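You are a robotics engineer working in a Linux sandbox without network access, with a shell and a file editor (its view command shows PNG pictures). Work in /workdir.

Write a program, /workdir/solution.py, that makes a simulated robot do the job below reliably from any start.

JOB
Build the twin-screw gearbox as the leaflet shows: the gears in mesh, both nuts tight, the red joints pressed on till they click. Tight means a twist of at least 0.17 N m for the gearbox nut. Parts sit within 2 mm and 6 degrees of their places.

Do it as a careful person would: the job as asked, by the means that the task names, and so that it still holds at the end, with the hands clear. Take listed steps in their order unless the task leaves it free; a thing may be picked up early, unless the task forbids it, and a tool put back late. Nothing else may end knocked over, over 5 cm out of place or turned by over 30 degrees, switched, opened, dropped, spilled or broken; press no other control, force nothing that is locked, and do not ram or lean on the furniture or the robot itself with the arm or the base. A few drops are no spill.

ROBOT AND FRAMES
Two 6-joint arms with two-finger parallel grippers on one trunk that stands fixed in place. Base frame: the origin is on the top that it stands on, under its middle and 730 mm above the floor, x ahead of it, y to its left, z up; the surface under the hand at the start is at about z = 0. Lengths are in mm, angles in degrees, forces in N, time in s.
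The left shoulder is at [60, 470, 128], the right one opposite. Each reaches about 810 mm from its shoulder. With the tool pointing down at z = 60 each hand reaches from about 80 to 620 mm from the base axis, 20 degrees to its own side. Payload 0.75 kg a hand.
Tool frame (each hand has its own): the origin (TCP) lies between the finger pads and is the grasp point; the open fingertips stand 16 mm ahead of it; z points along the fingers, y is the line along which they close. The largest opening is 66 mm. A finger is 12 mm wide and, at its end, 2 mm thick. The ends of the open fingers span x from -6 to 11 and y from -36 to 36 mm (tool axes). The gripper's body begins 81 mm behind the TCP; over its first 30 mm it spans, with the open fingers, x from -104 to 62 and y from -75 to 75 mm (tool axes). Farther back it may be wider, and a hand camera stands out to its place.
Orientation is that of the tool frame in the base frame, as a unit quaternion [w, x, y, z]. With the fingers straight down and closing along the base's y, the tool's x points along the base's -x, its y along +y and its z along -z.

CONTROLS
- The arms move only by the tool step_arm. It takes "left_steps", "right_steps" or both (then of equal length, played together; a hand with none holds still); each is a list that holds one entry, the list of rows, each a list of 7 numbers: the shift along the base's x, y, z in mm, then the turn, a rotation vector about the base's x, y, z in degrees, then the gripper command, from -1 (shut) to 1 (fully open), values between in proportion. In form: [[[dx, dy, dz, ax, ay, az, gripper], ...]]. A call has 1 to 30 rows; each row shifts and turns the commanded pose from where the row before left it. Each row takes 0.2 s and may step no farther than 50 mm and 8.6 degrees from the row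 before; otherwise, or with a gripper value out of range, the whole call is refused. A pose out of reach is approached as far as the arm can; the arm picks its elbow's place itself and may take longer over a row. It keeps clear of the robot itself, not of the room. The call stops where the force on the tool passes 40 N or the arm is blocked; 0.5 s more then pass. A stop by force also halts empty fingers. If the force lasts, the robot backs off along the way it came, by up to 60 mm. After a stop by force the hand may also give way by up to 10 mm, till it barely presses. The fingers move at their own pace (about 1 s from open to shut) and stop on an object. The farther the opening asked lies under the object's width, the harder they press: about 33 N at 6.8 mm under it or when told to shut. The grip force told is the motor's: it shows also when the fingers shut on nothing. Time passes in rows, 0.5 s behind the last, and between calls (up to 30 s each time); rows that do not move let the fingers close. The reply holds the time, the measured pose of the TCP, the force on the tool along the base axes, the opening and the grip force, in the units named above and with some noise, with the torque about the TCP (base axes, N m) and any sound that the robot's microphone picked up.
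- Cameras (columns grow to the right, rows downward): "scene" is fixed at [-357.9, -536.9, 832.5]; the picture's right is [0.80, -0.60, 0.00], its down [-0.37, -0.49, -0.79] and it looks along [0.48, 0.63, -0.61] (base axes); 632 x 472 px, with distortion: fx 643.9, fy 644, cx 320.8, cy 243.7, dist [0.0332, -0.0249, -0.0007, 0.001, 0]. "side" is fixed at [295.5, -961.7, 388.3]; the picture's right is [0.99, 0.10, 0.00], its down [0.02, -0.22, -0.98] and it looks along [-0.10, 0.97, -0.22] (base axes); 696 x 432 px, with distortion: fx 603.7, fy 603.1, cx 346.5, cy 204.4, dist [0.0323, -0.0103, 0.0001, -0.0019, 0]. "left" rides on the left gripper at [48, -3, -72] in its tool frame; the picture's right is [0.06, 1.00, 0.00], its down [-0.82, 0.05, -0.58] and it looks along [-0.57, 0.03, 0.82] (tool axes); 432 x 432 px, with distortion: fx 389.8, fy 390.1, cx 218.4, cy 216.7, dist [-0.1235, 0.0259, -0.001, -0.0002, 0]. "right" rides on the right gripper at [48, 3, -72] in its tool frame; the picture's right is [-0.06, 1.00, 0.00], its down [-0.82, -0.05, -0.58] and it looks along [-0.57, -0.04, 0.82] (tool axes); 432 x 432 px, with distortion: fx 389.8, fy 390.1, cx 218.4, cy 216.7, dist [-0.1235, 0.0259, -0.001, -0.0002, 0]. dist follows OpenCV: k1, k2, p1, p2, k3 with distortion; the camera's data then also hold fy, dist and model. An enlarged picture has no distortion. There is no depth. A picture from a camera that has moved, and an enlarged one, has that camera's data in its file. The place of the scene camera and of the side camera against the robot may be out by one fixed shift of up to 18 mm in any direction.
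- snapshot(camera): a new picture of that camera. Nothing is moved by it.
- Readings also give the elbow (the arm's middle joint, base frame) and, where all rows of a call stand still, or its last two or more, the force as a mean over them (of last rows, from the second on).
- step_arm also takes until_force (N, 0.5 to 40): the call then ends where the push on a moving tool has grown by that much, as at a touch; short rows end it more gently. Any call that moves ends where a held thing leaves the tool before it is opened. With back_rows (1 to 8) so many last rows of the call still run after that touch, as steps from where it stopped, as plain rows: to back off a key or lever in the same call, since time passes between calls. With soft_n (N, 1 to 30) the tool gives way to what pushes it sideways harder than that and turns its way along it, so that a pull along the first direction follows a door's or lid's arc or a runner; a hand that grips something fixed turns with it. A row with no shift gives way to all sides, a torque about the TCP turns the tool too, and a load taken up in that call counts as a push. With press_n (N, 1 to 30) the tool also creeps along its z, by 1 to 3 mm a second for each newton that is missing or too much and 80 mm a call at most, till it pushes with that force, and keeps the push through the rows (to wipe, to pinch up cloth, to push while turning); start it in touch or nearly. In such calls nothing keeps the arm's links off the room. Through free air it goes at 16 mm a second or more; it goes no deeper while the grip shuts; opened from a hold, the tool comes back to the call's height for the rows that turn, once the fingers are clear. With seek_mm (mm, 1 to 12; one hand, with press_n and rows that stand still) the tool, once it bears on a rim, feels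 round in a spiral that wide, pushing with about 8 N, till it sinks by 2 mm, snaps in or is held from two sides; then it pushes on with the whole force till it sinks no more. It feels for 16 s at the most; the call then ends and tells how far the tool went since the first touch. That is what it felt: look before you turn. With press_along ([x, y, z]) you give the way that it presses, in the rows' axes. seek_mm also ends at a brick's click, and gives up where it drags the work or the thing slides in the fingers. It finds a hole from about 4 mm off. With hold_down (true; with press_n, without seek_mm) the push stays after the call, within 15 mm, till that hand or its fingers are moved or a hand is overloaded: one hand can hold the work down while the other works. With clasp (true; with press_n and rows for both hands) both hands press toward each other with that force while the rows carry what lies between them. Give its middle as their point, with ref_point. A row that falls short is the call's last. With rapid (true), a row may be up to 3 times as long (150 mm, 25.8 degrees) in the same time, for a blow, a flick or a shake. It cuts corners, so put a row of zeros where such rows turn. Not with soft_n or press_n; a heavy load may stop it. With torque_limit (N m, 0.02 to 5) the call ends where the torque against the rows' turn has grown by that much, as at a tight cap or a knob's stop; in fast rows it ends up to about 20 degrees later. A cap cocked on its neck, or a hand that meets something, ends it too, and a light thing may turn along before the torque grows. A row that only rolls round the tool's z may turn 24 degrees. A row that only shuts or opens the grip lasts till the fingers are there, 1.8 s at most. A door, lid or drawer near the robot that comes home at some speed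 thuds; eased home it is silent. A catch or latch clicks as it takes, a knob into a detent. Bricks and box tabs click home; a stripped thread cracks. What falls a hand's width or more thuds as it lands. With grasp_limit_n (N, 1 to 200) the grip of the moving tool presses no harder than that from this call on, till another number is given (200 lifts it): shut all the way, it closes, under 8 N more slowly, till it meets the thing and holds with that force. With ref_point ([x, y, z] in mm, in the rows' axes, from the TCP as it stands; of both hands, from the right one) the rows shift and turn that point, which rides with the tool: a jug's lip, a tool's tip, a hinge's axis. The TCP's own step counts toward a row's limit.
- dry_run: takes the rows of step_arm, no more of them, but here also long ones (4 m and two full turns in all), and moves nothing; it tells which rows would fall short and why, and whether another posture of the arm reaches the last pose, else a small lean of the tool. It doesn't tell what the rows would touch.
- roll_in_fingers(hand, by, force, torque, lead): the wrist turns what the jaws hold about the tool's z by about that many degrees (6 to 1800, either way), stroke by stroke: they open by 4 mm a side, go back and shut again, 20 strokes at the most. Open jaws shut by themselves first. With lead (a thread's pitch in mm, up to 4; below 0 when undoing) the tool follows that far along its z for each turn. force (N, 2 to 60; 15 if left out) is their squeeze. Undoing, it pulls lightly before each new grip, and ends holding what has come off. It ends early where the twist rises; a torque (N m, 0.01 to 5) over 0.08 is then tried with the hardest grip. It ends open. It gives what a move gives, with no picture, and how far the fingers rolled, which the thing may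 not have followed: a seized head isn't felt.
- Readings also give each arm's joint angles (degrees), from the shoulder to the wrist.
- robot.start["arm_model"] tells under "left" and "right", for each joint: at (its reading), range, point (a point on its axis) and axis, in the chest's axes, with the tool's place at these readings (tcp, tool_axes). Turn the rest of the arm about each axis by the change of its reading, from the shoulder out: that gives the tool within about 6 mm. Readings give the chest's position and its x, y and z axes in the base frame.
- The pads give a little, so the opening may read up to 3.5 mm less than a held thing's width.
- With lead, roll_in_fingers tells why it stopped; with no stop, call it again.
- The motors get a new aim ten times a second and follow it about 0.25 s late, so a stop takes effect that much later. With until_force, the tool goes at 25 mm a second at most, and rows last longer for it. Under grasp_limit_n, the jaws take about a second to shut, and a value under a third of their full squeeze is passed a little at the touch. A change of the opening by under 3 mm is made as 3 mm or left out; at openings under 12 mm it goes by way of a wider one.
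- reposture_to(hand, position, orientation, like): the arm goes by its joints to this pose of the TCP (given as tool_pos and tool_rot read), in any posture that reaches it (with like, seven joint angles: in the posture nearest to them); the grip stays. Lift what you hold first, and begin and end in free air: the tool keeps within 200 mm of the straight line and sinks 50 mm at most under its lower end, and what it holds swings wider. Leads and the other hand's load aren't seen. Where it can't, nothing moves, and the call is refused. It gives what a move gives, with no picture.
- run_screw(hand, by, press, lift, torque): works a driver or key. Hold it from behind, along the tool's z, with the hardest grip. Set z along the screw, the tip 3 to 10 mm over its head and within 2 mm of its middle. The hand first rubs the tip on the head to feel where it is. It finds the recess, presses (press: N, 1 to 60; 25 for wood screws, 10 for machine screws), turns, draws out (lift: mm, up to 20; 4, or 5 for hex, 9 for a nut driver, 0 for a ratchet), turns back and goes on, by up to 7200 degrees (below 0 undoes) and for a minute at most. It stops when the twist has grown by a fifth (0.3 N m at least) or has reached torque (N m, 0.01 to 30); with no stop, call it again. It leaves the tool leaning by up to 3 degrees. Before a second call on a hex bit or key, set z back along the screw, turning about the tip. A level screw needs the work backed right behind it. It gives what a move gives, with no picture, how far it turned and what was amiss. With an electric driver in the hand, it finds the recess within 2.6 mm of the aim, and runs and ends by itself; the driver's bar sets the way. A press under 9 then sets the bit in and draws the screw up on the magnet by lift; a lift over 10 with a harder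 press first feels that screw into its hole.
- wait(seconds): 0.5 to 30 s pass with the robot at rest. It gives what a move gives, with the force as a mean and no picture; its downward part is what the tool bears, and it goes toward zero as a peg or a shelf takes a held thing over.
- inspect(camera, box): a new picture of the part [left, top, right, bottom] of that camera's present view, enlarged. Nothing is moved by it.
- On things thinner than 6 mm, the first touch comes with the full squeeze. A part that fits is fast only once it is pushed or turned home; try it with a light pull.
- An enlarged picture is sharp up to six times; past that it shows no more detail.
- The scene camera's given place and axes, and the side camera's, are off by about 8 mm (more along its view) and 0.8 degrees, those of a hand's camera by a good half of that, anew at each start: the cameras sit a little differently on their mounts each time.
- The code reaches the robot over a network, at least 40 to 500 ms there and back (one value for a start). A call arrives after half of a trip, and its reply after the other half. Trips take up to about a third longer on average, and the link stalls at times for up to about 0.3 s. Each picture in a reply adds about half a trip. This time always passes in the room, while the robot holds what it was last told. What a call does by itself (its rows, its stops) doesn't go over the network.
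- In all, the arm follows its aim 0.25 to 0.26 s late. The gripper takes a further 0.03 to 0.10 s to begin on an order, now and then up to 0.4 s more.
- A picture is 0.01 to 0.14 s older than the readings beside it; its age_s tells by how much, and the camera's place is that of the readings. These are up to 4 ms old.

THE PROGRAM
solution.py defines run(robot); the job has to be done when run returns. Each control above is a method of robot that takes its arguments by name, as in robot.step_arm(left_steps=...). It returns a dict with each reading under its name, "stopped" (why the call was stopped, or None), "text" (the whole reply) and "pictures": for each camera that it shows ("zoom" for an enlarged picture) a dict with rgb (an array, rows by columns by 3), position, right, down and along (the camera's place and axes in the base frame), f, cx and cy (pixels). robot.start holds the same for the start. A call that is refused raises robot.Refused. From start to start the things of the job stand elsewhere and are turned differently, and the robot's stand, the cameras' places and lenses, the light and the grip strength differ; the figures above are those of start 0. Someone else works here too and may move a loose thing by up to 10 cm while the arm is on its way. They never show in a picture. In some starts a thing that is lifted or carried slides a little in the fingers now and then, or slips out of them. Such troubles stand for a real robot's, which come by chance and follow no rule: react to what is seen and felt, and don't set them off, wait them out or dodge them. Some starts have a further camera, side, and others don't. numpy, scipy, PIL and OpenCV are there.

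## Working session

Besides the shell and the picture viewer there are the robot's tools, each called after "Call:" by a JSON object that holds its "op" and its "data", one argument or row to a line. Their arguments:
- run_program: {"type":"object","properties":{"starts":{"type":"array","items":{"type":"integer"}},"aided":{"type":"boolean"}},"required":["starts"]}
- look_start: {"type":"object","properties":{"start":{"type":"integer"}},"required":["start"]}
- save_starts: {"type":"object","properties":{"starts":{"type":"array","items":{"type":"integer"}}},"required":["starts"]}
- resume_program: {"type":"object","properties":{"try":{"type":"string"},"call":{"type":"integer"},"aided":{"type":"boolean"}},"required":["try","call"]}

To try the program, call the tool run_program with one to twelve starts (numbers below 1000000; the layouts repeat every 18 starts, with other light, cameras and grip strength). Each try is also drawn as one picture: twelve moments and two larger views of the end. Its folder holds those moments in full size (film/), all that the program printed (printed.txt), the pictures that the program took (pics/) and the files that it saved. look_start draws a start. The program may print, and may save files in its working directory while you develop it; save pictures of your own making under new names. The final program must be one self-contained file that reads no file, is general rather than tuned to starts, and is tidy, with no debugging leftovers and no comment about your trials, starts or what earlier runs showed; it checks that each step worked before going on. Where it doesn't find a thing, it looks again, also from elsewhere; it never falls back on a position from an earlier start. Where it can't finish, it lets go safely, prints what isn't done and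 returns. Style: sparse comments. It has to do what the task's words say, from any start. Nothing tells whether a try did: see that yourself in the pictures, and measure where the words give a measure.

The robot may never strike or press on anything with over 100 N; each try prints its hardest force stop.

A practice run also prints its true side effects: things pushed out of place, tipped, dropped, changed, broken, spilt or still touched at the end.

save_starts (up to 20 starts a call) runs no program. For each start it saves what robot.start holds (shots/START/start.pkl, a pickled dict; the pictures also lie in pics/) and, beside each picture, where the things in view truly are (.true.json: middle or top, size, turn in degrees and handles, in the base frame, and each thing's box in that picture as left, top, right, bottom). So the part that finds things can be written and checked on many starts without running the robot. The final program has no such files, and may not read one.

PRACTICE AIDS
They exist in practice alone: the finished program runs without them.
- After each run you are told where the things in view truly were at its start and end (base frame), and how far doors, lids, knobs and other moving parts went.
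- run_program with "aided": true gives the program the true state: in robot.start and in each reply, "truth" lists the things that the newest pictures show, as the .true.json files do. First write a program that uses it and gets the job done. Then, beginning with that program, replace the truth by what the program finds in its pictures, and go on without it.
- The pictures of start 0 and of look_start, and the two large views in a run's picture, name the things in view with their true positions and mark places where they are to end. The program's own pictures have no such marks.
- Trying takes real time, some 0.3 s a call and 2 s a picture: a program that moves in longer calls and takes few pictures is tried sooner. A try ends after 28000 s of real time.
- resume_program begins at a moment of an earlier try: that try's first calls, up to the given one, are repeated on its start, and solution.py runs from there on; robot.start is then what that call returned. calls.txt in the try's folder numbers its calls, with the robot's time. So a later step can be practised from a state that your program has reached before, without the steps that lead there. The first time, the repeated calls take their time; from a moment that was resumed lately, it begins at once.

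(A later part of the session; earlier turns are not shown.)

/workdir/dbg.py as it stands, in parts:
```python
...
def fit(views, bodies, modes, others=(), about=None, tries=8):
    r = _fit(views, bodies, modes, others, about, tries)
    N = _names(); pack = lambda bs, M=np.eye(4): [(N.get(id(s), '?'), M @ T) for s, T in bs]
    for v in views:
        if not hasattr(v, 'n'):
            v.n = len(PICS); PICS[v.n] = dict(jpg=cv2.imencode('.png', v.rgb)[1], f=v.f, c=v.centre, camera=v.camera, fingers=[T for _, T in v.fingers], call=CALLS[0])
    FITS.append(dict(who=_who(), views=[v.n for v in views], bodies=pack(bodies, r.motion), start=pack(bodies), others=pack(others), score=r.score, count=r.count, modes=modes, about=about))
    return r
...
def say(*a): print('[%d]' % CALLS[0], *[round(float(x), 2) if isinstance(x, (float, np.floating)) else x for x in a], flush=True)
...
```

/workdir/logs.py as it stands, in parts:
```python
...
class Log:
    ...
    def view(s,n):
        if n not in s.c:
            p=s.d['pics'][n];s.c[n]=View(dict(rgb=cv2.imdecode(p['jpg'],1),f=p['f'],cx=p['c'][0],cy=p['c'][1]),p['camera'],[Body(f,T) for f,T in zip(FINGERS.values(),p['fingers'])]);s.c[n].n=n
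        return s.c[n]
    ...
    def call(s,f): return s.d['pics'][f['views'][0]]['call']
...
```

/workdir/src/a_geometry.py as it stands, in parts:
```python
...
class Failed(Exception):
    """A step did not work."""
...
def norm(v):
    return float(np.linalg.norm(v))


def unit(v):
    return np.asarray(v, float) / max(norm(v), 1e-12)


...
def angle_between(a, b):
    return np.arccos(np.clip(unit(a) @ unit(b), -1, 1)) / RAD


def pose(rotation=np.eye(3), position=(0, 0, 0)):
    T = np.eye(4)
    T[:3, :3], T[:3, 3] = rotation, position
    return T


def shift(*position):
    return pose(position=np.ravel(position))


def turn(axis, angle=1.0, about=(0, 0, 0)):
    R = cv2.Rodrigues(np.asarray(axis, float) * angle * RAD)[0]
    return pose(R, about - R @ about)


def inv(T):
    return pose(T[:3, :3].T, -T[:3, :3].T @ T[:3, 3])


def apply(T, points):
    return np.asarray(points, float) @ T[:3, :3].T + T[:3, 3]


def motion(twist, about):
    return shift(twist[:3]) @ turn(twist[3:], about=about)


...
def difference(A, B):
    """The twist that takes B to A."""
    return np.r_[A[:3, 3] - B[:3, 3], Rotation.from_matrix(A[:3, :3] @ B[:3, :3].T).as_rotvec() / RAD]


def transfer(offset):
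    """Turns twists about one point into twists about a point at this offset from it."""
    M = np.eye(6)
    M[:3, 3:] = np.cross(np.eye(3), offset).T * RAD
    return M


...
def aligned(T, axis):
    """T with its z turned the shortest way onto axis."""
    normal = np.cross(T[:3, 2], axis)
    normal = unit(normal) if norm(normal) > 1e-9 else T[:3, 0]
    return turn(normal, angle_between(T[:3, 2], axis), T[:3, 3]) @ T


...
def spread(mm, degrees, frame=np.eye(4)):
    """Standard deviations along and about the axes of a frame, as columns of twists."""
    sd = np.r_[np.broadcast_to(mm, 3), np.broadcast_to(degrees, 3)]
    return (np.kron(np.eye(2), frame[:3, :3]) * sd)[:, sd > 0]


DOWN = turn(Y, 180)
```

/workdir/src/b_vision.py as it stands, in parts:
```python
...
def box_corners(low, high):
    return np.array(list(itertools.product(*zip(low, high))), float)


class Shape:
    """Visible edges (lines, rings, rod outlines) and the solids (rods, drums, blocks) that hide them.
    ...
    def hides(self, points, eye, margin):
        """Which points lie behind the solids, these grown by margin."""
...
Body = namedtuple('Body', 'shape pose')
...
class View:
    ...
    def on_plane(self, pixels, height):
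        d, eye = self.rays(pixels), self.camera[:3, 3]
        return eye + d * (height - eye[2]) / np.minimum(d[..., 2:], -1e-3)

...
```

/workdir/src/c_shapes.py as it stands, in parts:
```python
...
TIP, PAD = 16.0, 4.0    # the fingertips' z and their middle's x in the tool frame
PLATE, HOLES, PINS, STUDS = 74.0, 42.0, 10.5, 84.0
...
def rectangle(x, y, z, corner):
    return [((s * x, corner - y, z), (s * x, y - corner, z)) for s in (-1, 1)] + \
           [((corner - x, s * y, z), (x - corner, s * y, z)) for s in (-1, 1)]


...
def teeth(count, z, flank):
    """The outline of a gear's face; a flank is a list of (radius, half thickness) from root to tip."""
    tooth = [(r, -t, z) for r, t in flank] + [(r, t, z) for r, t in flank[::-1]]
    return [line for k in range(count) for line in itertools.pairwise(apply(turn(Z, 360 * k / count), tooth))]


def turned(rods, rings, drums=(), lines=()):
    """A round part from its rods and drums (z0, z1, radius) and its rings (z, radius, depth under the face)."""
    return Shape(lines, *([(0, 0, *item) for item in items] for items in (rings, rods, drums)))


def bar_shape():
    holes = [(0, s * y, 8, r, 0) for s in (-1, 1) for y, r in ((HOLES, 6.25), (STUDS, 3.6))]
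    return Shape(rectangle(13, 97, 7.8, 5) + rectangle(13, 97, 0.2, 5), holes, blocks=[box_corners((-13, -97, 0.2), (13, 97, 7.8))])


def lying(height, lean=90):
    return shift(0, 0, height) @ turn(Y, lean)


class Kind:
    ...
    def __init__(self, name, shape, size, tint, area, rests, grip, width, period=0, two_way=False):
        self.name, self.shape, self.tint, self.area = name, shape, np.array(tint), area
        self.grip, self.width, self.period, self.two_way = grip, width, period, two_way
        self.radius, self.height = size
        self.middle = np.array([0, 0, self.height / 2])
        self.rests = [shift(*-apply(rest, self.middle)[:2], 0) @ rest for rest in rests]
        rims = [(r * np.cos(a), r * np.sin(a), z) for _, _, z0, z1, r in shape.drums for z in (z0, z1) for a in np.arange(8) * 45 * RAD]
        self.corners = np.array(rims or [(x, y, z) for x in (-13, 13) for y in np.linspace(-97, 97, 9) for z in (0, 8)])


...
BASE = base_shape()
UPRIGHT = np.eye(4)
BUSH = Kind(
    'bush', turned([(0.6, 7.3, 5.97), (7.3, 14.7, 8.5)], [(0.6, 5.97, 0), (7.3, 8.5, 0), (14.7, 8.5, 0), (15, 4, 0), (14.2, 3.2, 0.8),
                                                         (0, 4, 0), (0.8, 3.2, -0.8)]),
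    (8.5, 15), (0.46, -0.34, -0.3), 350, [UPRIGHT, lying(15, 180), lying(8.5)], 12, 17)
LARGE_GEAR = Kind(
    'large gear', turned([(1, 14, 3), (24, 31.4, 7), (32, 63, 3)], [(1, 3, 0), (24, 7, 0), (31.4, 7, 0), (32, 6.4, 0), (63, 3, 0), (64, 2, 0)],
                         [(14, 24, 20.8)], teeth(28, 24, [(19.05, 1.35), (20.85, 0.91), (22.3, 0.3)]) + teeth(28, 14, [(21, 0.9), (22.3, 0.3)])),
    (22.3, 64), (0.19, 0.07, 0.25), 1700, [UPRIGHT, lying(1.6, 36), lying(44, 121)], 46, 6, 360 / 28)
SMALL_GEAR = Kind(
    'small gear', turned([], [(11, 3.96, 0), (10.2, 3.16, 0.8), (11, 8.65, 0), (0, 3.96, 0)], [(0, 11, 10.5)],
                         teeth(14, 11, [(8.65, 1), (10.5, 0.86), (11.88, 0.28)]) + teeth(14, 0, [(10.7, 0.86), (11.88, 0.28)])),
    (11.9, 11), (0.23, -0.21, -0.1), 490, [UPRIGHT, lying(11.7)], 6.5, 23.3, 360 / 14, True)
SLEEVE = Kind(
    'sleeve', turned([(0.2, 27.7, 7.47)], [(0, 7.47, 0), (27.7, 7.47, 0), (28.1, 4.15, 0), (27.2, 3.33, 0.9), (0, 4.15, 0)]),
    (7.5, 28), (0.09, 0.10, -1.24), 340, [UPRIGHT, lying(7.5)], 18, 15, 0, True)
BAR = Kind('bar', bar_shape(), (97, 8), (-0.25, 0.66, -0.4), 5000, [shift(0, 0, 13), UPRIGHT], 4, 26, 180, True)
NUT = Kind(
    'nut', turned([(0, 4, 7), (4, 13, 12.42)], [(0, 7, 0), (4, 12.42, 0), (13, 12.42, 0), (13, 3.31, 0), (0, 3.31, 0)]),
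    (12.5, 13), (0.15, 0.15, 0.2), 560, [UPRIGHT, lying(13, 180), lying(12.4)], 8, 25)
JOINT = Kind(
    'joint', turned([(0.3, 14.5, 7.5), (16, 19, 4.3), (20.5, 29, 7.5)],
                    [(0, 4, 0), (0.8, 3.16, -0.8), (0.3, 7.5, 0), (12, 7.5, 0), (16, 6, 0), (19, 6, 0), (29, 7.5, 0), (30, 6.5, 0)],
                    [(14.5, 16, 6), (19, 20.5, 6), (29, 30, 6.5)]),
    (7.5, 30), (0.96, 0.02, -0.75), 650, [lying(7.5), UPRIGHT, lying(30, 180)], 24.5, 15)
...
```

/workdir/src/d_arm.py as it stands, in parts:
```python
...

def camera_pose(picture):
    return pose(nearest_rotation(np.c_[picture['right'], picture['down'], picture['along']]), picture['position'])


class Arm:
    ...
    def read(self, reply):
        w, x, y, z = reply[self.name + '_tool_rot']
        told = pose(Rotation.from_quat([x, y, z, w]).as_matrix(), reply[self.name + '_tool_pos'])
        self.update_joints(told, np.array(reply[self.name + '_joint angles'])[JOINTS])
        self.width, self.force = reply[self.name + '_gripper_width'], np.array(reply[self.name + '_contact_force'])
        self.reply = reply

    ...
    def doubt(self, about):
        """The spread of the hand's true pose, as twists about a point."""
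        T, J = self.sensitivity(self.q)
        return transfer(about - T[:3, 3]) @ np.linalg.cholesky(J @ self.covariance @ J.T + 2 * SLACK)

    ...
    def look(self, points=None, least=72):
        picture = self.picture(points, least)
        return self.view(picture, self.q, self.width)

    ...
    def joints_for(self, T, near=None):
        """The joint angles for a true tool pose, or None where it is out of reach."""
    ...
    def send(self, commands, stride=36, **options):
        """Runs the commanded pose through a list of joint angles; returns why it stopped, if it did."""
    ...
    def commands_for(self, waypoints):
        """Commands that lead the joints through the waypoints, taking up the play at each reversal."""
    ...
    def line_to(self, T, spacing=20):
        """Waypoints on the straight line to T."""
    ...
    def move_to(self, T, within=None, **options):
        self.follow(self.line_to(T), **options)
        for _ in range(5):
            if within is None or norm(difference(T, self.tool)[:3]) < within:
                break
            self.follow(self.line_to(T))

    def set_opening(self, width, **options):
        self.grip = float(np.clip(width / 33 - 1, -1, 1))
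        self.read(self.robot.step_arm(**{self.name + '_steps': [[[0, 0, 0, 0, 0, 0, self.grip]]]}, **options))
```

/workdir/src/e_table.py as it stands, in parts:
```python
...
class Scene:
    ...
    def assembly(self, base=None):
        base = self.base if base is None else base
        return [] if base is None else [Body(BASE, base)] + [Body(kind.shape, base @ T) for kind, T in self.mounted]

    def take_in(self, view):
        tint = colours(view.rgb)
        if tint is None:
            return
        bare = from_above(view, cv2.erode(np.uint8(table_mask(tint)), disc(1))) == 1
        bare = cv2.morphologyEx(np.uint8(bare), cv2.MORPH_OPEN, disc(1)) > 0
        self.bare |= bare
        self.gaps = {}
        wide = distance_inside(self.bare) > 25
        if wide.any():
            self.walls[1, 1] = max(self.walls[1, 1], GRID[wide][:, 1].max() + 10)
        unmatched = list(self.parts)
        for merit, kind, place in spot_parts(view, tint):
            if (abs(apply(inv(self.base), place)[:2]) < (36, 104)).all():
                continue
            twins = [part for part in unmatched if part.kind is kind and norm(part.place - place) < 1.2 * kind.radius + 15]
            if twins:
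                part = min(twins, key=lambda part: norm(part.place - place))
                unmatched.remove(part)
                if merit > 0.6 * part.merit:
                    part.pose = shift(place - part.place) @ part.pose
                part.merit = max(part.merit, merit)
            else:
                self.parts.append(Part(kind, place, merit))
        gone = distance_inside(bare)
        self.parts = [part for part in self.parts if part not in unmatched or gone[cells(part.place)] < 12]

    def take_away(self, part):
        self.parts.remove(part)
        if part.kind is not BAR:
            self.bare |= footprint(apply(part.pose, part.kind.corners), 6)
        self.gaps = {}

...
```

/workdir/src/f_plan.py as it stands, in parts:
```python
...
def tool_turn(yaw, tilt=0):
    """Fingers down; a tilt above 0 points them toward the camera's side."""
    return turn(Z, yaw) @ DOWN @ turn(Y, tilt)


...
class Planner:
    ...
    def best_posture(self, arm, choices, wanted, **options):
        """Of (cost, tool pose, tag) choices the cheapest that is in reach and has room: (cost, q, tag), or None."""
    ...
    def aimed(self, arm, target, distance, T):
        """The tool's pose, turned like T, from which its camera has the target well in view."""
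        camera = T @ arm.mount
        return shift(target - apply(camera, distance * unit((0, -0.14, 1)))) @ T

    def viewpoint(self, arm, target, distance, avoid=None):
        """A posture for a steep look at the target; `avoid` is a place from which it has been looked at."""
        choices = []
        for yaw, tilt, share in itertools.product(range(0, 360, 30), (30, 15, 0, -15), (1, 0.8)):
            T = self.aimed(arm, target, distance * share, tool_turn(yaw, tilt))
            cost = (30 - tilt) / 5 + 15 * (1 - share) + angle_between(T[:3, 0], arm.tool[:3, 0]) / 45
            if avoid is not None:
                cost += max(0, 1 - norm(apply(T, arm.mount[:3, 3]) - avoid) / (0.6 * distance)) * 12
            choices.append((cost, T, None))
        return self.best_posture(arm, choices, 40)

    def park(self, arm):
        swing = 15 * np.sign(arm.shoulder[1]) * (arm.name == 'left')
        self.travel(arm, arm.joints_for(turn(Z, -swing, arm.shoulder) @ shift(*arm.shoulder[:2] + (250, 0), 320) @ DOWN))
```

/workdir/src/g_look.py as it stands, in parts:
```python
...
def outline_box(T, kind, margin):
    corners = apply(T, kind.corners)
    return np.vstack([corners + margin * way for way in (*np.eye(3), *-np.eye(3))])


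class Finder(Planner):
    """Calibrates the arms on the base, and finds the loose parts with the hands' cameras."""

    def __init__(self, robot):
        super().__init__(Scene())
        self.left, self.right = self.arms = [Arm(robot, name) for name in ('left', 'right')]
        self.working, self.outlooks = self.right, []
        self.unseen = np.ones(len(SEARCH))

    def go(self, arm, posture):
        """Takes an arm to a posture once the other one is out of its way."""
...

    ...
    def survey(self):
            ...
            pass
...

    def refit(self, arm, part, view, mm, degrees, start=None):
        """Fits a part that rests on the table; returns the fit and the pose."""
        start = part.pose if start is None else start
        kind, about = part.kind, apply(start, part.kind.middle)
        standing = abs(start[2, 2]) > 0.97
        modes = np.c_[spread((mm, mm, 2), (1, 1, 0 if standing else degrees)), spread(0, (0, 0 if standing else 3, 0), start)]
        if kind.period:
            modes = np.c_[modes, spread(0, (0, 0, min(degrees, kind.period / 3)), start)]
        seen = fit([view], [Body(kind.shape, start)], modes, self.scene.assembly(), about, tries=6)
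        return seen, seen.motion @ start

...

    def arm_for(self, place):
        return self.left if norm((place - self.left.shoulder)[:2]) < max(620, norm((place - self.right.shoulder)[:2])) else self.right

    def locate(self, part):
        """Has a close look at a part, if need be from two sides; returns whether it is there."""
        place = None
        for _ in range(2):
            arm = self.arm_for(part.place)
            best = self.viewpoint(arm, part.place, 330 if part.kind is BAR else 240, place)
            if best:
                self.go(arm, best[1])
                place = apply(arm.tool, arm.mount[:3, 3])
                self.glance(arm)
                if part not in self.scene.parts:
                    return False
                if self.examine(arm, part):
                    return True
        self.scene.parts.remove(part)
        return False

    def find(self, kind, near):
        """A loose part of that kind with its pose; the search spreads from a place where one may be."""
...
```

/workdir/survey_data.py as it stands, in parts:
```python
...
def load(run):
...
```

View /tmp/m.png

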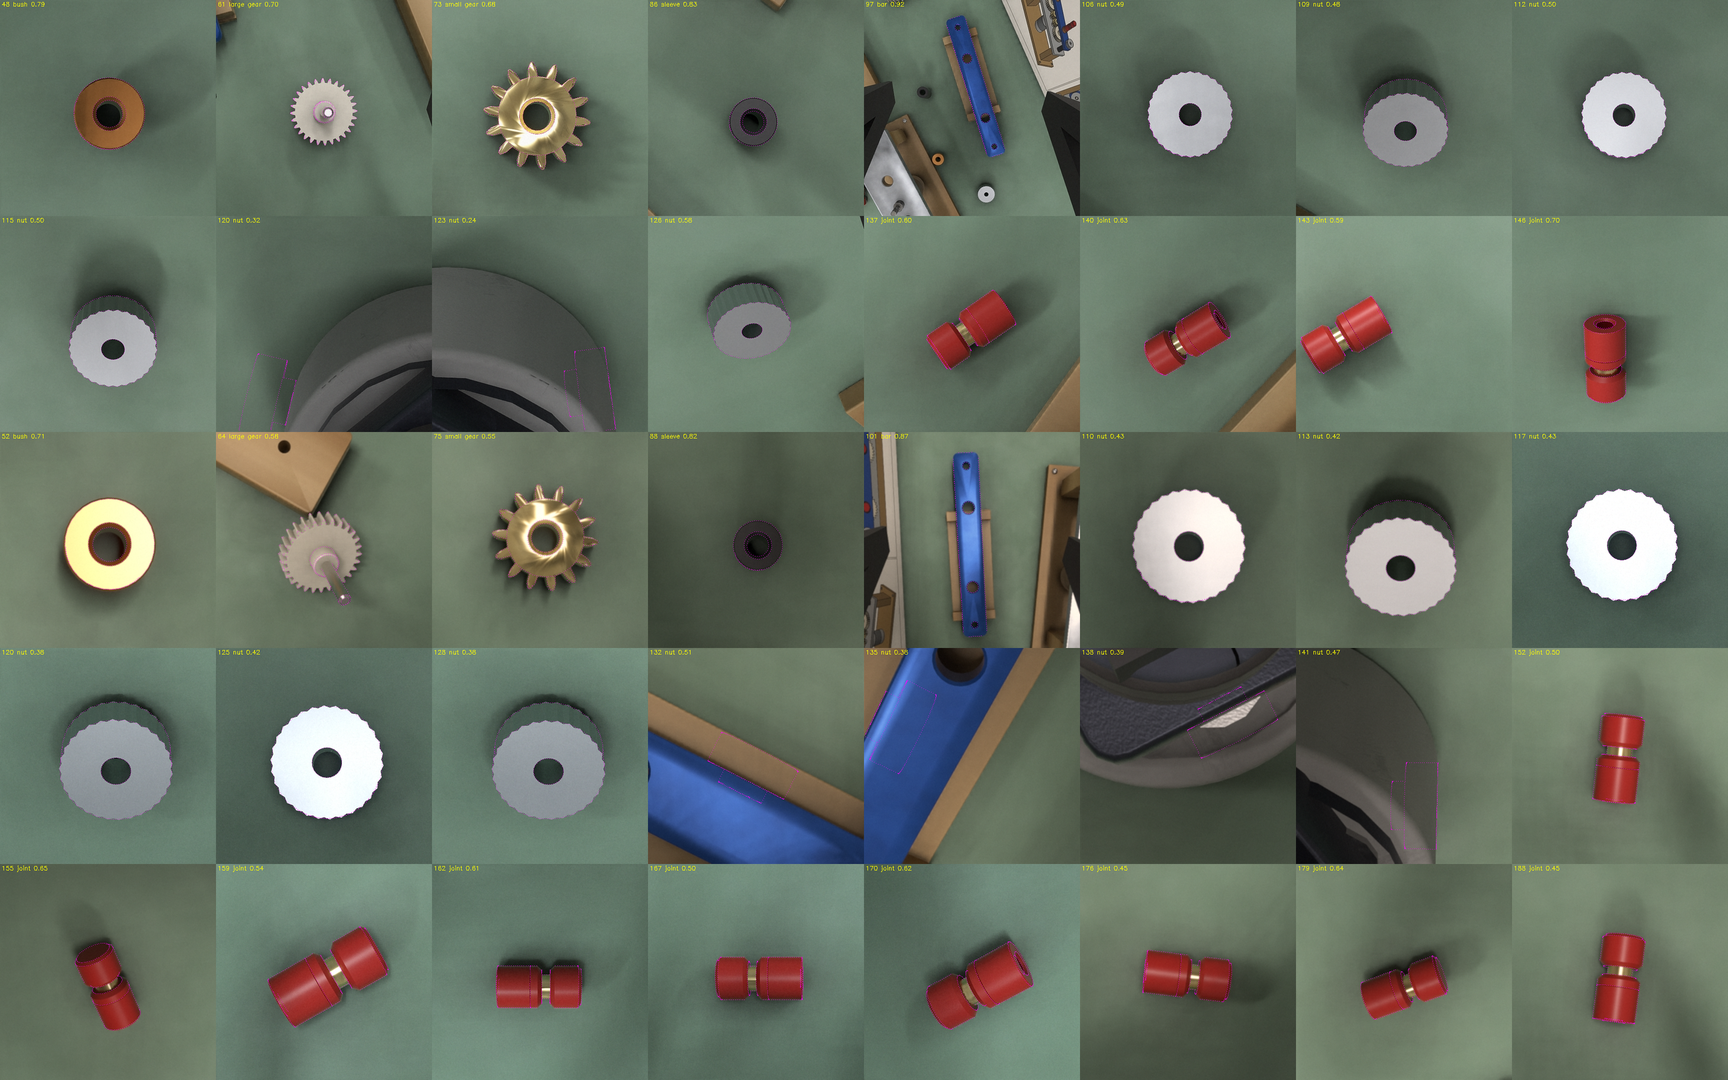

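```bash
cd /workdir && python3 -c "
from logs import *
L=Log('010_start6')
for c in (117,125):
    f=[f for f in L.fits if L.call(f)==c][0];v=L.view(f['views'][0]);T=aligned(f['start'][0][1],Z)
    s=fit([v],[Body(NUT.shape,T)],spread((4,4,1),.01));T=s.motion@T
    P=apply(inv(T),v.on_plane(v.points,T[2,3]+13));r=np.hypot(P[:,0],P[:,1]);a=np.arctan2(P[:,1],P[:,0]);m=(r>11.7)&(r<13.1)&(v.weights>.9)
    n=max(range(16,40),key=lambda n:abs(((r[m]-r[m].mean())*np.exp(1j*n*a[m])).mean()));ph=np.angle(((r[m]-r[m].mean())*np.exp(1j*n*a[m])).mean())
    b=((n*a[m]-ph)/2/np.pi%1*12).astype(int);print(n,T[2,3],np.array([np.median(r[m][b==i]) for i in range(12)]),np.median(r[(r>3)&(r<3.6)]))
"
```

```text
30 -0.1916338213060857 [12.57 12.5  12.41 12.32 12.24 12.17 12.17 12.25 12.32 12.4  12.49 12.57] 3.328764682599875
30 -0.3960917134344464 [12.58 12.5  12.41 12.33 12.25 12.18 12.19 12.25 12.33 12.41 12.5  12.58] 3.338297504575449
```

```bash
cd /workdir && python3 - <<'E'
s=open('src/c_shapes.py').read()
s=s.replace('''    holes = [(0, s * y, 8, r, 0) for s in (-1, 1) for y, r in ((HOLES, 6.25), (STUDS, 3.6))]
    return Shape(rectangle(13, 97, 7.8, 5) + rectangle(13, 97, 0.2, 5), holes, blocks=[box_corners((-13, -97, 0.2), (13, 97, 7.8))])''','''    holes = [(s * x, 0, 8, r, 0) for s in (-1, 1) for x, r in ((HOLES, 6.25), (STUDS, 3.6))]
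    return Shape(rectangle(97, 13, 7.8, 5) + rectangle(97, 13, 0.2, 5), holes, blocks=[box_corners((-97, -13, 0.2), (97, 13, 7.8))])''')
s=s.replace("[(x, y, z) for x in (-13, 13) for y in np.linspace(-97, 97, 9) for z in (0, 8)]","[(x, y, z) for x in np.linspace(-97, 97, 9) for y in (-13, 13) for z in (0, 8)]")
s=s.replace('''    'nut', turned([(0, 4, 7), (4, 13, 12.42)], [(0, 7, 0), (4, 12.42, 0), (13, 12.42, 0), (13, 3.31, 0), (0, 3.31, 0)]),
    (12.5, 13), (0.15, 0.15, 0.2), 560, [UPRIGHT, lying(13, 180), lying(12.4)], 8, 25)''','''    'nut', turned([(0, 4, 7)], [(0, 7, 0), (13, 3.3, 0), (0, 3.3, 0)], [(4, 13, 12.1)],
                  [line for z in (4, 13) for line in teeth(30, z, [(12.03, 1.26), (12.58, 0.02)])]),
    (12.5, 13), (0.15, 0.15, 0.2), 560, [UPRIGHT, lying(13, 180), lying(12.4)], 8, 25, 12)''')
s=s.replace("return [line for k in range(count) for line in itertools.pairwise(apply(turn(Z, 360 * k / count), tooth))]","lines = [line for line in itertools.pairwise(tooth) if norm(np.subtract(*line)) > 0.1]\n    return [apply(turn(Z, 360 * k / count), line) for k in range(count) for line in lines]").replace("(12.58, 0.02)","(12.6, 0)")
open('src/c_shapes.py','w').write(s)

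s=open('src/e_table.py').read()
s=s.replace("if (abs(apply(inv(self.base), place)[:2]) < (36, 104)).all():","if (abs(apply(inv(self.base), place)[:2]) < (36, 104)).all() or norm(place) < 70:")
open('src/e_table.py','w').write(s)

s=open('src/g_look.py').read()
a=s.index('    def refit(');b=s.index('    def arm_for(')
s=s[:a]+'''    def refit(self, view, kind, start, mm, degrees):
        """Fits a part that rests on the table."""
        modes = spread((mm, mm, 2), (1, 1, 0 if stands(start) and kind is not BAR else degrees))
        if not stands(start):
            modes = np.c_[modes, spread(0, 3, start)[:, :2]]
        return fit_part([view], kind, start, modes, self.scene.assembly())

    def examine(self, arm, part):
        """Finds in a close picture how the part rests; returns whether it is there."""
        kind, best = part.kind, (0, None)
        view = arm.look(part.place + box_corners((-1, -1, 0), (1, 1, 1)) * (*[max(kind.radius, kind.height / 2) + 8] * 2, kind.height))
        for rest in kind.rests:
            if best[0] > 0.55 and not stands(rest):
                continue
            for yaw in [0] if stands(rest) and kind is not BAR else range(0, 180 if kind.two_way else 360, 20):
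                found = self.refit(view, kind, shift(part.place) @ turn(Z, yaw) @ rest, 6 + kind.radius / 4, 9)
                best = max(best, found, key=lambda f: f[0])
        if best[0] < (0.45 if part.merit > 0.5 else 0.58):
            return False
        part.pose, part.merit, self.scene.gaps = best[1], 1.0, {}
        return True

'''+s[b:]
s=s.replace('''class Finder(Planner):''','''def stands(T):
    return abs(T[2, 2]) > 0.97


def fit_part(views, kind, start, modes, others=()):
    """The score and the pose of a part near a starting pose; its teeth may stand in any way."""
    about, phases, found = apply(start, kind.middle), [0], []
    if 0 < kind.period < 90:
        modes, phases = np.c_[modes, spread(0, (0, 0, kind.period / 6), start)], (0, -1, 1)
    for phase in phases:
        T = start @ turn(Z, phase * kind.period / 3)
        seen = fit(views, [Body(kind.shape, T)], modes, others, about, tries=6)
        found.append((seen.score * (seen.count > 40), seen.motion @ T))
    return max(found, key=lambda f: f[0])


class Finder(Planner):''')
s=s.replace("330 if part.kind is BAR else 240, place)","330 if part.kind is BAR else 220, place, 30 if part.kind is BAR else 0)")
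s=s.replace("if best[0] > 0.55 and not stands(rest):","if best[0] > 0.55 and not stands(rest):")
open('src/g_look.py','w').write(s)

s=open('src/f_plan.py').read()
a=s.index('    def viewpoint(');b=s.index('    def park(')
s=s[:a]+'''    def blind(self, arm, T, target):
        """The share of the target's surroundings that the assembly hides from the camera at a tool pose."""
        eye, points = apply(T, arm.mount[:3, 3]), target + box_corners((-12, -12, 0), (12, 12, 10))
        return np.any([shape.hides(apply(inv(B), points), apply(inv(B), eye), 1) for shape, B in self.scene.assembly()[:1]], 0).mean()

    def viewpoint(self, arm, target, distance, avoid=None, best_tilt=30):
        """A posture for a look at the target; `avoid` is a place from which it has been looked at."""
        choices = []
        for yaw, tilt, share in itertools.product(range(0, 360, 30), (30, 15, 0, -15), (1, 0.8, 1.3)):
            T = self.aimed(arm, target, distance * share, tool_turn(yaw, tilt))
            cost = abs(best_tilt - tilt) / 5 + 15 * abs(1 - share) + angle_between(T[:3, 0], arm.tool[:3, 0]) / 45
            if avoid is not None:
                cost += max(0, 1 - norm(apply(T, arm.mount[:3, 3]) - avoid) / (0.6 * distance)) * 12
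            choices.append((cost + 25 * self.blind(arm, T, target), T, None))
        return self.best_posture(arm, choices, 40)

'''+s[b:]
s=s.replace("return np.any([shape.hides(apply(inv(B), points), apply(inv(B), eye), 1) for shape, B in self.scene.assembly()[:1]], 0).mean()","if self.scene.base is None:\n            return 0\n        to_base = inv(self.scene.base)\n        return BASE.hides(apply(to_base, points), apply(to_base, eye), 1).mean()").replace("that the assembly hides","that the base hides")
open('src/f_plan.py','w').write(s)
E
cat > src/h_handle.py <<'E'
# ---------------------------------------------------------------- picking up and putting down

REACH_IN = 3.0    # how far the fingertips go beyond the middle of the contact
OPENING = 15.0    # how much wider than a part the fingers open


class Lost(Failed):
    """The part is no longer in the fingers, or not where it was seen."""


def nominal_hold(arm, kind, lean):
    """A part's pose in the tool frame; with the part upright the tool is tilted by lean."""
    pad = -arm.errors[18] if kind is NUT else PAD
    return shift(pad, 0, TIP - REACH_IN) @ turn(Y, -lean) @ inv(DOWN) @ shift(0, 0, -kind.grip)


def spins(kind):
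    step = kind.period or 15
    return np.arange(0, 359, step)


def tilt_of(T):
    return angle_between(T[:3, 2], -Z)


def rolled_level(T):
    """A lying part's pose, turned about its own axis till its y is level and its x points down."""
    side = unit(np.cross(Z, T[:3, 2]))
    return pose(np.c_[np.cross(side, T[:3, 2]), side, T[:3, 2]], T[:3, 3])


class Handler(Finder):
    """Picks parts up, and moves them on the table."""

    def grasp_poses(self, part):
        """The part's pose, turned in each of the ways in which the fingers can close across it."""
        kind = part.kind
        if stands(part.pose):
            T = aligned(part.pose, Z * np.sign(part.pose[2, 2]))
            T = shift(apply(part.pose, kind.middle) - apply(T, kind.middle)) @ T
            return [T @ turn(Z, spin) for spin in spins(kind)]
        poses = [rolled_level(part.pose)]
        if kind.two_way:
            poses.append(rolled_level(part.pose @ turn(Y, 180, kind.middle)))
        return [T @ turn(Z, spin) for T in poses for spin in (0, 180)]

    def best_grasp(self, arm, part, lean):
        hold, choices = nominal_hold(arm, part.kind, lean), []
        for P in self.grasp_poses(part):
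            T = P @ inv(hold)
            if tilt_of(T) < 52:
                choices.append((tilt_of(T) / 12 + 20 * self.blind(arm, shift(25 * Z) @ T, part.place), T, P))
        return self.best_posture(arm, choices, 8, width=part.kind.width + OPENING, spare=part)

    def holding(self, arm):
        return -4 < arm.width - arm.load.kind.width < 2

    def fit_hold(self, arm, views, mm=1.5, degrees=4):
        """Finds how the part sits in the fingers; returns whether the pictures show it."""
        part, tool = arm.load, arm.tool
        contact = apply(tool, (PAD, 0, TIP - REACH_IN))
        start = tool @ part.hold
        modes = transfer(apply(start, part.kind.middle) - contact) @ spread((mm, 0.4, mm), (1, degrees, 1), tool)
        score, T = fit_part(views, part.kind, start, modes)
        if score > 0.42:
            part.hold = inv(tool) @ T
        return score > 0.42

    def check_hold(self, arm, views=None):
        if not self.holding(arm):
            raise Lost(f'the {arm.load.kind.name} is not in the fingers')
        if views is not None and self.fit_hold(arm, views):
            return
        views = [arm.look(outline_box(arm.tool @ arm.load.hold, arm.load.kind, 6))]
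        if not self.fit_hold(arm, views) and not self.fit_hold(arm, views, 4, 12):
            raise Failed(f'the {arm.load.kind.name} does not show in the fingers')

    def pick(self, arm, part, lean, grasp):
        kind, (_, q, start) = part.kind, grasp
        hold = nominal_hold(arm, kind, lean)
        rise = shift(0, 0, apply(start, kind.corners)[:, 2].max() - apply(start, (0, 0, kind.grip))[2] + 18)
        above = arm.joints_for(rise @ start @ inv(hold), q)
        if above is None:
            raise Failed(f'there is no way down to the {kind.name}')
        arm.grip = opening_command(kind.width + OPENING)
        self.go(arm, above)
        score, T = self.refit(arm.look(outline_box(start, kind, 8)), kind, start, 3, 4)
        if score < 0.42:
            raise Lost(f'the {kind.name} is not where it was')
        part.pose = T
        start = min(self.grasp_poses(part), key=lambda P: norm(difference(P, start)))
        target = start @ inv(hold)
        if norm(difference(target, arm.tool)[:2]) > 3:
            arm.move_to(rise @ target)
        arm.move_to(target, 1.2)
        arm.set_opening(0)
        part.hold = inv(arm.tool) @ start
        part.hold = shift(0, -apply(part.hold, (0, 0, kind.grip))[1], 0) @ part.hold
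        arm.load = part
        if not self.holding(arm):
            self.let_go(arm)
            raise Failed(f'the fingers missed the {kind.name}')
        self.scene.take_away(part)
        arm.move_to(shift(0, 0, 22) @ arm.tool)
        self.check_hold(arm)

    def let_go(self, arm, gap=9):
        """Opens the fingers and draws them up clear of the part."""
        part, arm.load = arm.load, None
        part.pose = arm.tool @ part.hold
        arm.set_opening(max(part.kind.width + gap, 16))
        rise = apply(part.pose, part.kind.corners)[:, 2].max() - apply(arm.tool, (PAD, 0, TIP))[2] + 14
        arm.move_to(shift(0, 0, rise) @ arm.tool)


E
python3 - <<'E'
s=open('/workdir/src/d_arm.py').read()
s=s.replace('''        self.grip = float(np.clip(width / 33 - 1, -1, 1))
''','''        self.grip = opening_command(width)
''').replace('''def camera_pose(picture):''','''def opening_command(width):
    return float(np.clip(width / 33 - 1, -1, 1))


def camera_pose(picture):''')
open('/workdir/src/d_arm.py','w').write(s)
E
cat > src/i_build.py <<'E'
# ---------------------------------------------------------------- building

# seat: the part's pose on the base; entry: how far above it the part meets its pin or hole
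Step = namedtuple('Step', 'kind seat entry')


def leaflet():
    def pair(kind, y, z, entry, yaws=(0, 0)):
        return [Step(kind, shift(0, side * y, z) @ turn(Z, yaw), entry) for side, yaw in zip((-1, 1), yaws)]
    return [*pair(BUSH, HOLES, 67, 7), *pair(LARGE_GEAR, HOLES, 68, 14, (LARGE_GEAR.period / 2, 0)),
            *pair(SMALL_GEAR, PINS, 82, 17, (SMALL_GEAR.period / 2, 0)), *pair(SLEEVE, STUDS, PLATE, 48.2),
            Step(BAR, shift(0, 0, 102) @ turn(Z, 90), 30), *pair(NUT, STUDS, 110, 12.2),
            *pair(BUSH, HOLES, 103, 29), *pair(JOINT, HOLES, 120, 12)]


class Builder(Handler):
    def best_seating(self, step, hold):
        arm, choices = self.left, []
        for spin in spins(step.kind):
            seat = step.seat @ turn(Z, spin)
            T = self.scene.base @ seat @ inv(hold)
            inward = -T[:3, 0] @ self.scene.base[:3, 1] * -np.sign(seat[1, 3])
            choices.append((tilt_of(T) / 6 - inward, T, seat))
        return self.best_posture(arm, choices, 8, width=step.kind.width + 9, loaded=False)

    def sight_seat(self, arm, seat, base, first):
        """Looks at the held part and the base together; returns the base's pose as the hand sees it."""
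        part, place = arm.load, apply(base @ seat, np.zeros(3))
        views = [arm.look()] if first or part.kind is BAR else []
        if part.kind is not BAR:
            views.append(arm.look(np.r_[outline_box(arm.tool @ part.hold, part.kind, 4), place + box_corners((-15, -15, 5), (15, 15, 15))]))
        self.check_hold(arm, views if part.kind is BAR else views[-1:])
        modes = arm.doubt(place) if first else spread(0.4, 0.1)
        seen = fit(views, self.scene.assembly(base), modes, [Body(part.kind.shape, arm.tool @ part.hold)], place, tries=12)
        if seen.score < 0.45 or seen.count < 60:
            if first:
                raise Failed('the base does not show')
            return base
        return seen.motion @ base

    def insert(self, step):
        arm, part = self.left, self.left.load
        best = self.best_seating(step, part.hold)
        if not best:
            raise Failed(f'the {step.kind.name} cannot be brought to its place')
        _, q, seat = best
        base = self.scene.base

        def tool_at(height):
            return base @ shift(0, 0, height) @ seat @ inv(part.hold)

        def error():
            return difference(inv(base) @ arm.tool @ part.hold, seat)

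        self.go(arm, arm.joints_for(tool_at(step.entry + 16), q))
        base = self.sight_seat(arm, seat, base, True)
        say('hover', error(), 'base', difference(base @ seat, self.scene.base @ seat), 'hold', difference(part.hold, nominal_hold(arm, part.kind, 0)))
        arm.move_to(tool_at(step.entry + 3))
        base = self.sight_seat(arm, seat, base, False)
        for _ in range(6):
            say(' near', error() - (0, 0, step.entry, 0, 0, 0))
            if norm(error()[:2]) < 0.4:
                break
            arm.move_to(tool_at(max(step.entry + 1.5, error()[2])))
        arm.send(arm.commands_for(arm.line_to(tool_at(step.entry - 5), 2))[0])
        say(' down', error() - (0, 0, step.entry, 0, 0, 0), arm.force)
        if error()[2] > step.entry - 2:
            arm.read(arm.robot.step_arm(left_steps=[[[0] * 6 + [arm.grip]] * 2], press_n=6, seek_mm=3, press_along=[0, 0, -1]))
            say(' seek', error() - (0, 0, step.entry, 0, 0, 0), arm.force, arm.reply['stopped'], arm.reply['text'][:600])
            arm.command = arm.q + arm.play
        arm.send(arm.commands_for(arm.line_to(tool_at(-2), 4))[0])
        say(' seat', error(), arm.force, arm.width)
        arm.play = arm.command - arm.q
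        self.let_go(arm)
        place = base @ seat
        view = arm.look(outline_box(place, step.kind, 10))
        score, T = fit_part([view], step.kind, place, spread((1, 1, 3), (2, 2, 0.5)), self.scene.assembly(base))
        say(' placed', score, difference(T, place))
        self.scene.mounted.append((step.kind, step.seat))

    def fetch(self, step):
        arm = self.left
        part = self.find(step.kind, arm.shoulder * (1, 1, 0) + (200, -200, 0))
        plans = []
        for lean in (0, 10, -10, 20, -20, 30, -30):
            grasp = self.best_grasp(arm, part, lean)
            seating = grasp and self.best_seating(step, nominal_hold(arm, part.kind, lean))
            if seating:
                plans.append((grasp[0] + seating[0], lean, grasp))
        if not plans:
            raise Failed('no grasp')
        cost, lean, grasp = min(plans, key=lambda plan: plan[0])
        say(step.kind.name, part.place, 'lean', lean, 'cost', cost, grasp[1])
        self.pick(arm, part, lean, grasp)


E
cat > exp3.py <<'E'
def experiment(robot):
    B=Builder(robot);B.survey()
    for step in leaflet()[:9]:
        B.fetch(step);B.insert(step)
    B.park(B.left)
E
sed -i 's/self.clock = r.get(.clock., 0); return r/self.clock = r.get("clock", 0) or getattr(self, "clock_", 0); return r/' dbg.py
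./mk.sh exp3.py dbg.py
```

```text
(no output)
```

Call:
{"op": "run_program", "data": {
  "starts": [0,10]
}}

```text
start 0: the program ran to its end; ended at 120 s after 59 calls; force stops 0; side effects: none; picture: runs/011_start0/film.png
truly, at the start (base frame, mm): bronze bush middle [151.0, 178.0, 8.0], turned -98.0 degrees; bronze bush middle [178.0, 369.0, 8.0], turned -99.0 degrees; bronze bush middle [403.0, -59.0, 8.0], turned 109.0 degrees; bronze bush middle [341.0, 140.0, 8.0], turned 62.0 degrees; large gear middle [7.0, 318.0, 32.0], turned 69.0 degrees; small gear middle [224.0, 231.0, 6.0], turned 165.0 degrees; spacer sleeve middle [70.0, 117.0, 14.0], turned -158.0 degrees; large gear middle [396.0, 375.0, 32.0], turned -164.0 degrees; small gear middle [174.0, 299.0, 6.0], turned -115.0 degrees; spacer sleeve middle [367.0, 233.0, 14.0], turned -91.0 degrees; bearing bar middle [434.0, 206.0, 17.0], turned -99.0 degrees; gearbox nut middle [191.0, 6.0, 7.0], turned -36.0 degrees; drive joint middle [211.0, 142.0, 8.0], turned -110.0 degrees; gearbox nut middle [381.0, 62.0, 7.0], turned -121.0 degrees; drive joint middle [151.0, -124.0, 8.0], turned -24.0 degrees; pump nut middle [270.0, -295.0, 96.0], turned -90.0 degrees
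truly, at the end (base frame, mm): bronze bush middle [151.0, 178.0, 8.0], turned -98.0 degrees; bronze bush middle [178.0, 369.0, 8.0], turned -99.0 degrees; bronze bush middle [403.0, -59.0, 8.0], turned 109.0 degrees; bronze bush middle [341.0, 140.0, 8.0], turned 62.0 degrees; large gear middle [7.0, 318.0, 32.0], turned 69.0 degrees; small gear middle [224.0, 231.0, 6.0], turned 165.0 degrees; spacer sleeve middle [70.0, 117.0, 14.0], turned -158.0 degrees; large gear middle [396.0, 375.0, 32.0], turned -164.0 degrees; small gear middle [174.0, 299.0, 6.0], turned -115.0 degrees; spacer sleeve middle [367.0, 233.0, 14.0], turned -91.0 degrees; bearing bar middle [434.0, 206.0, 17.0], turned -99.0 degrees; gearbox nut middle [191.0, 6.0, 7.0], turned -36.0 degrees; drive joint middle [211.0, 142.0, 8.0], turned -110.0 degrees; gearbox nut middle [381.0, 62.0, 7.0], turned -121.0 degrees; drive joint middle [151.0, -124.0, 8.0], turned -24.0 degrees; gear holder middle [290.0, 335.0, 10.0], turned -90.0 degrees
[48] bush [192.89 361.4    0.  ] lean 0 cost 9.98 [ 38.46 -20.   153.15  -2.98  51.37  37.85]
Traceback (most recent call last):
  File "solution.py", line 1453, in run
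    try: _main(robot)
         ~~~~~^^^^^^^
  File "solution.py", line 1410, in experiment
    B.fetch(step);B.insert(step)
    ~~~~~~~^^^^^^
  File "solution.py", line 1404, in fetch
    self.pick(arm, part, lean, grasp)
    ~~~~~~~~~^^^^^^^^^^^^^^^^^^^^^^^^
  File "solution.py", line 1297, in pick
    raise Failed(f'the fingers missed the {kind.name}')
<run_path>.Failed: the fingers missed the bush
calls 59 clock 119.7 cpu 9

start 10: the program ran to its end; ended at 291 s after 202 calls; force stops 0; side effects: gear pinion is still touched; picture: runs/011_start10/film.png
truly, at the start (base frame, mm): bronze bush middle [420.0, -54.0, 8.0], turned 131.0 degrees; bronze bush middle [88.0, 174.0, 8.0], turned 174.0 degrees; bronze bush middle [242.0, -77.0, 8.0], turned 153.0 degrees; bronze bush middle [390.0, 188.0, 8.0], turned -51.0 degrees; large gear middle [313.0, 413.0, 32.0], turned 49.0 degrees; small gear middle [473.0, 335.0, 6.0], turned 13.0 degrees; spacer sleeve middle [444.0, 222.0, 14.0], turned -40.0 degrees; large gear middle [321.0, 191.0, 27.0], turned -156.0 degrees; small gear middle [429.0, 285.0, 6.0], turned 165.0 degrees; spacer sleeve middle [498.0, 231.0, 14.0], turned -22.0 degrees; bearing bar middle [462.0, 92.0, 17.0], turned -102.0 degrees; gearbox nut middle [177.0, 107.0, 7.0], turned -11.0 degrees; drive joint middle [415.0, -150.0, 8.0], turned 111.0 degrees; gearbox nut middle [147.0, -8.0, 7.0], turned -142.0 degrees; drive joint middle [236.0, 145.0, 8.0], turned 36.0 degrees; pump nut middle [320.0, -255.0, 96.0], turned -90.0 degrees
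truly, at the end (base frame, mm): bronze bush middle [420.0, -54.0, 8.0], turned 131.0 degrees; bronze bush middle [340.0, 102.0, 75.0], turned 79.0 degrees; bronze bush middle [242.0, -77.0, 8.0], turned 153.0 degrees; bronze bush middle [340.0, 18.0, 75.0], turned 101.0 degrees; large gear middle [340.0, 102.0, 100.0], turned -52.0 degrees; small gear middle [344.0, 68.0, 119.0], turned -128.0 degrees; spacer sleeve middle [444.0, 222.0, 14.0], turned -40.0 degrees; large gear middle [340.0, 18.0, 100.0], turned -19.0 degrees; small gear middle [340.0, 50.0, 88.0], turned -115.0 degrees; spacer sleeve middle [498.0, 231.0, 14.0], turned -22.0 degrees; bearing bar middle [462.0, 92.0, 17.0], turned -102.0 degrees; gearbox nut middle [177.0, 107.0, 7.0], turned -11.0 degrees; drive joint middle [415.0, -150.0, 8.0], turned 111.0 degrees; gearbox nut middle [147.0, -8.0, 7.0], turned -142.0 degrees; drive joint middle [236.0, 145.0, 8.0], turned 36.0 degrees; bar rest middle [466.0, 112.0, 7.0], turned -102.0 degrees
rot: [0.011, -0.001, 1.0, -0.016]
right_contact_force: [-0.7, -0.4, -1.4]
right_mean force: [0.09, -0.01, 0.08]
right_ft_torque: [-0.04, 0.01, 0.02]
right_gripper_width: 66.0
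right_finger_force: 0.2
rig
[150]  seat [-0.8   0.44 -0.57 -0.35 -0.19 -0.08] [-3.9  6.3 -2.7] 4.8
[153]  placed 0.71 [-0.28  0.56  0.21  0.15 -0.04 -0.12]
[158] small gear [427.98 284.33   0.  ] lean 0 cost 1.0 [ 27.17  21.84 101.91  -1.5   55.76  40.59]
[171] hover [ 2.47  0.14 34.29  1.93 -0.5  -0.2 ] base [-0.04 -0.46  1.27 -0.04  0.2   0.25] hold [-0.79  0.19  0.2  -0.35  0.31 -0.2 ]
[173]  near [ 0.6   0.46 -1.76  0.69 -0.06  0.12]
[174]  near [ 0.46 -0.1   0.71 -0.17  0.24  0.08]
[175]  near [ 0.46 -0.    0.81 -0.17  0.24  0.16]
[176]  near [-0.98  0.24  2.57 -0.08  0.01  0.08]
[177]  near [-0.74  0.25  3.05 -0.07 -0.16 -0.17]
[178]  near [-0.41 -0.12  4.56  0.08  0.01 -0.19]
[180]  down [ 0.75 -1.29 -1.74 -0.31 -0.25  0.1 ] [ 0.4 -1.8  3.1]
[181]  seek [  0.07   0.81 -18.33  -1.09  -0.78  -0.  ] [ 4.2 -5.1  4.5] stopped in row 2 (left hand): it sank and bears again, or is held from two sides; the commanded pose is now the measured one clock: 264.9
left_tool_pos: [339.5, 49.3, 101.4]
left_tool_rot: [-0.014, 0.723, -0.69, 0.023]
left_contact_force: [4.2, -5.1, 4.5]
left_mean force: [3.01, -5.44, 7.65]
left_ft_torque: [0.07, 0.2, 0.02]
left_gripper_width: 22.2
left_finger_force: 30.6
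left_joint angles: [57.3, 30.3, 0.0, 70.5, -2.2, 77.0, 150.4]
left_elbow: [170.0, 298.9, 357.0]
right_tool_pos: [315.0, -473.5, 323.3]
right_tool_rot: [0.011, -0.001, 1.0, -0.016]
right_contact_force: [0.1, -0.3, -0.5]
right_mean force: [0.03, -0.06, 0.08]
right_ft_torque: [-0.03, 0.02, -0.03]
right_gripper_width: 66.0
right_finger_force: 0.0
righ
[182]  seat [-0.27  0.76  0.07 -0.22 -0.18  0.12] [-7.1 10.9 -4.3] 22.2
[185]  placed 0.6 [-0.11  0.61 -0.1   0.14 -0.45 -0.15]
[188] small gear [470.7  336.14   0.  ] lean 0 cost 2.47 [18.39 24.75 96.89 -1.5  57.81 60.04]
Traceback (most recent call last):
  File "solution.py", line 1453, in run
    try: _main(robot)
         ~~~~~^^^^^^^
  File "solution.py", line 1410, in experiment
    B.fetch(step);B.insert(step)
                  ~~~~~~~~^^^^^^
  File "solution.py", line 1366, in insert
    base = self.sight_seat(arm, seat, base, True)
  File "solution.py", line 1347, in sight_seat
    raise Failed('the base does not show')
<run_path>.Failed: the base does not show
calls 202 clock <function Counting.__getattr__.<locals>.call at 0x7fb7f0d6cfe0> cpu 31
```

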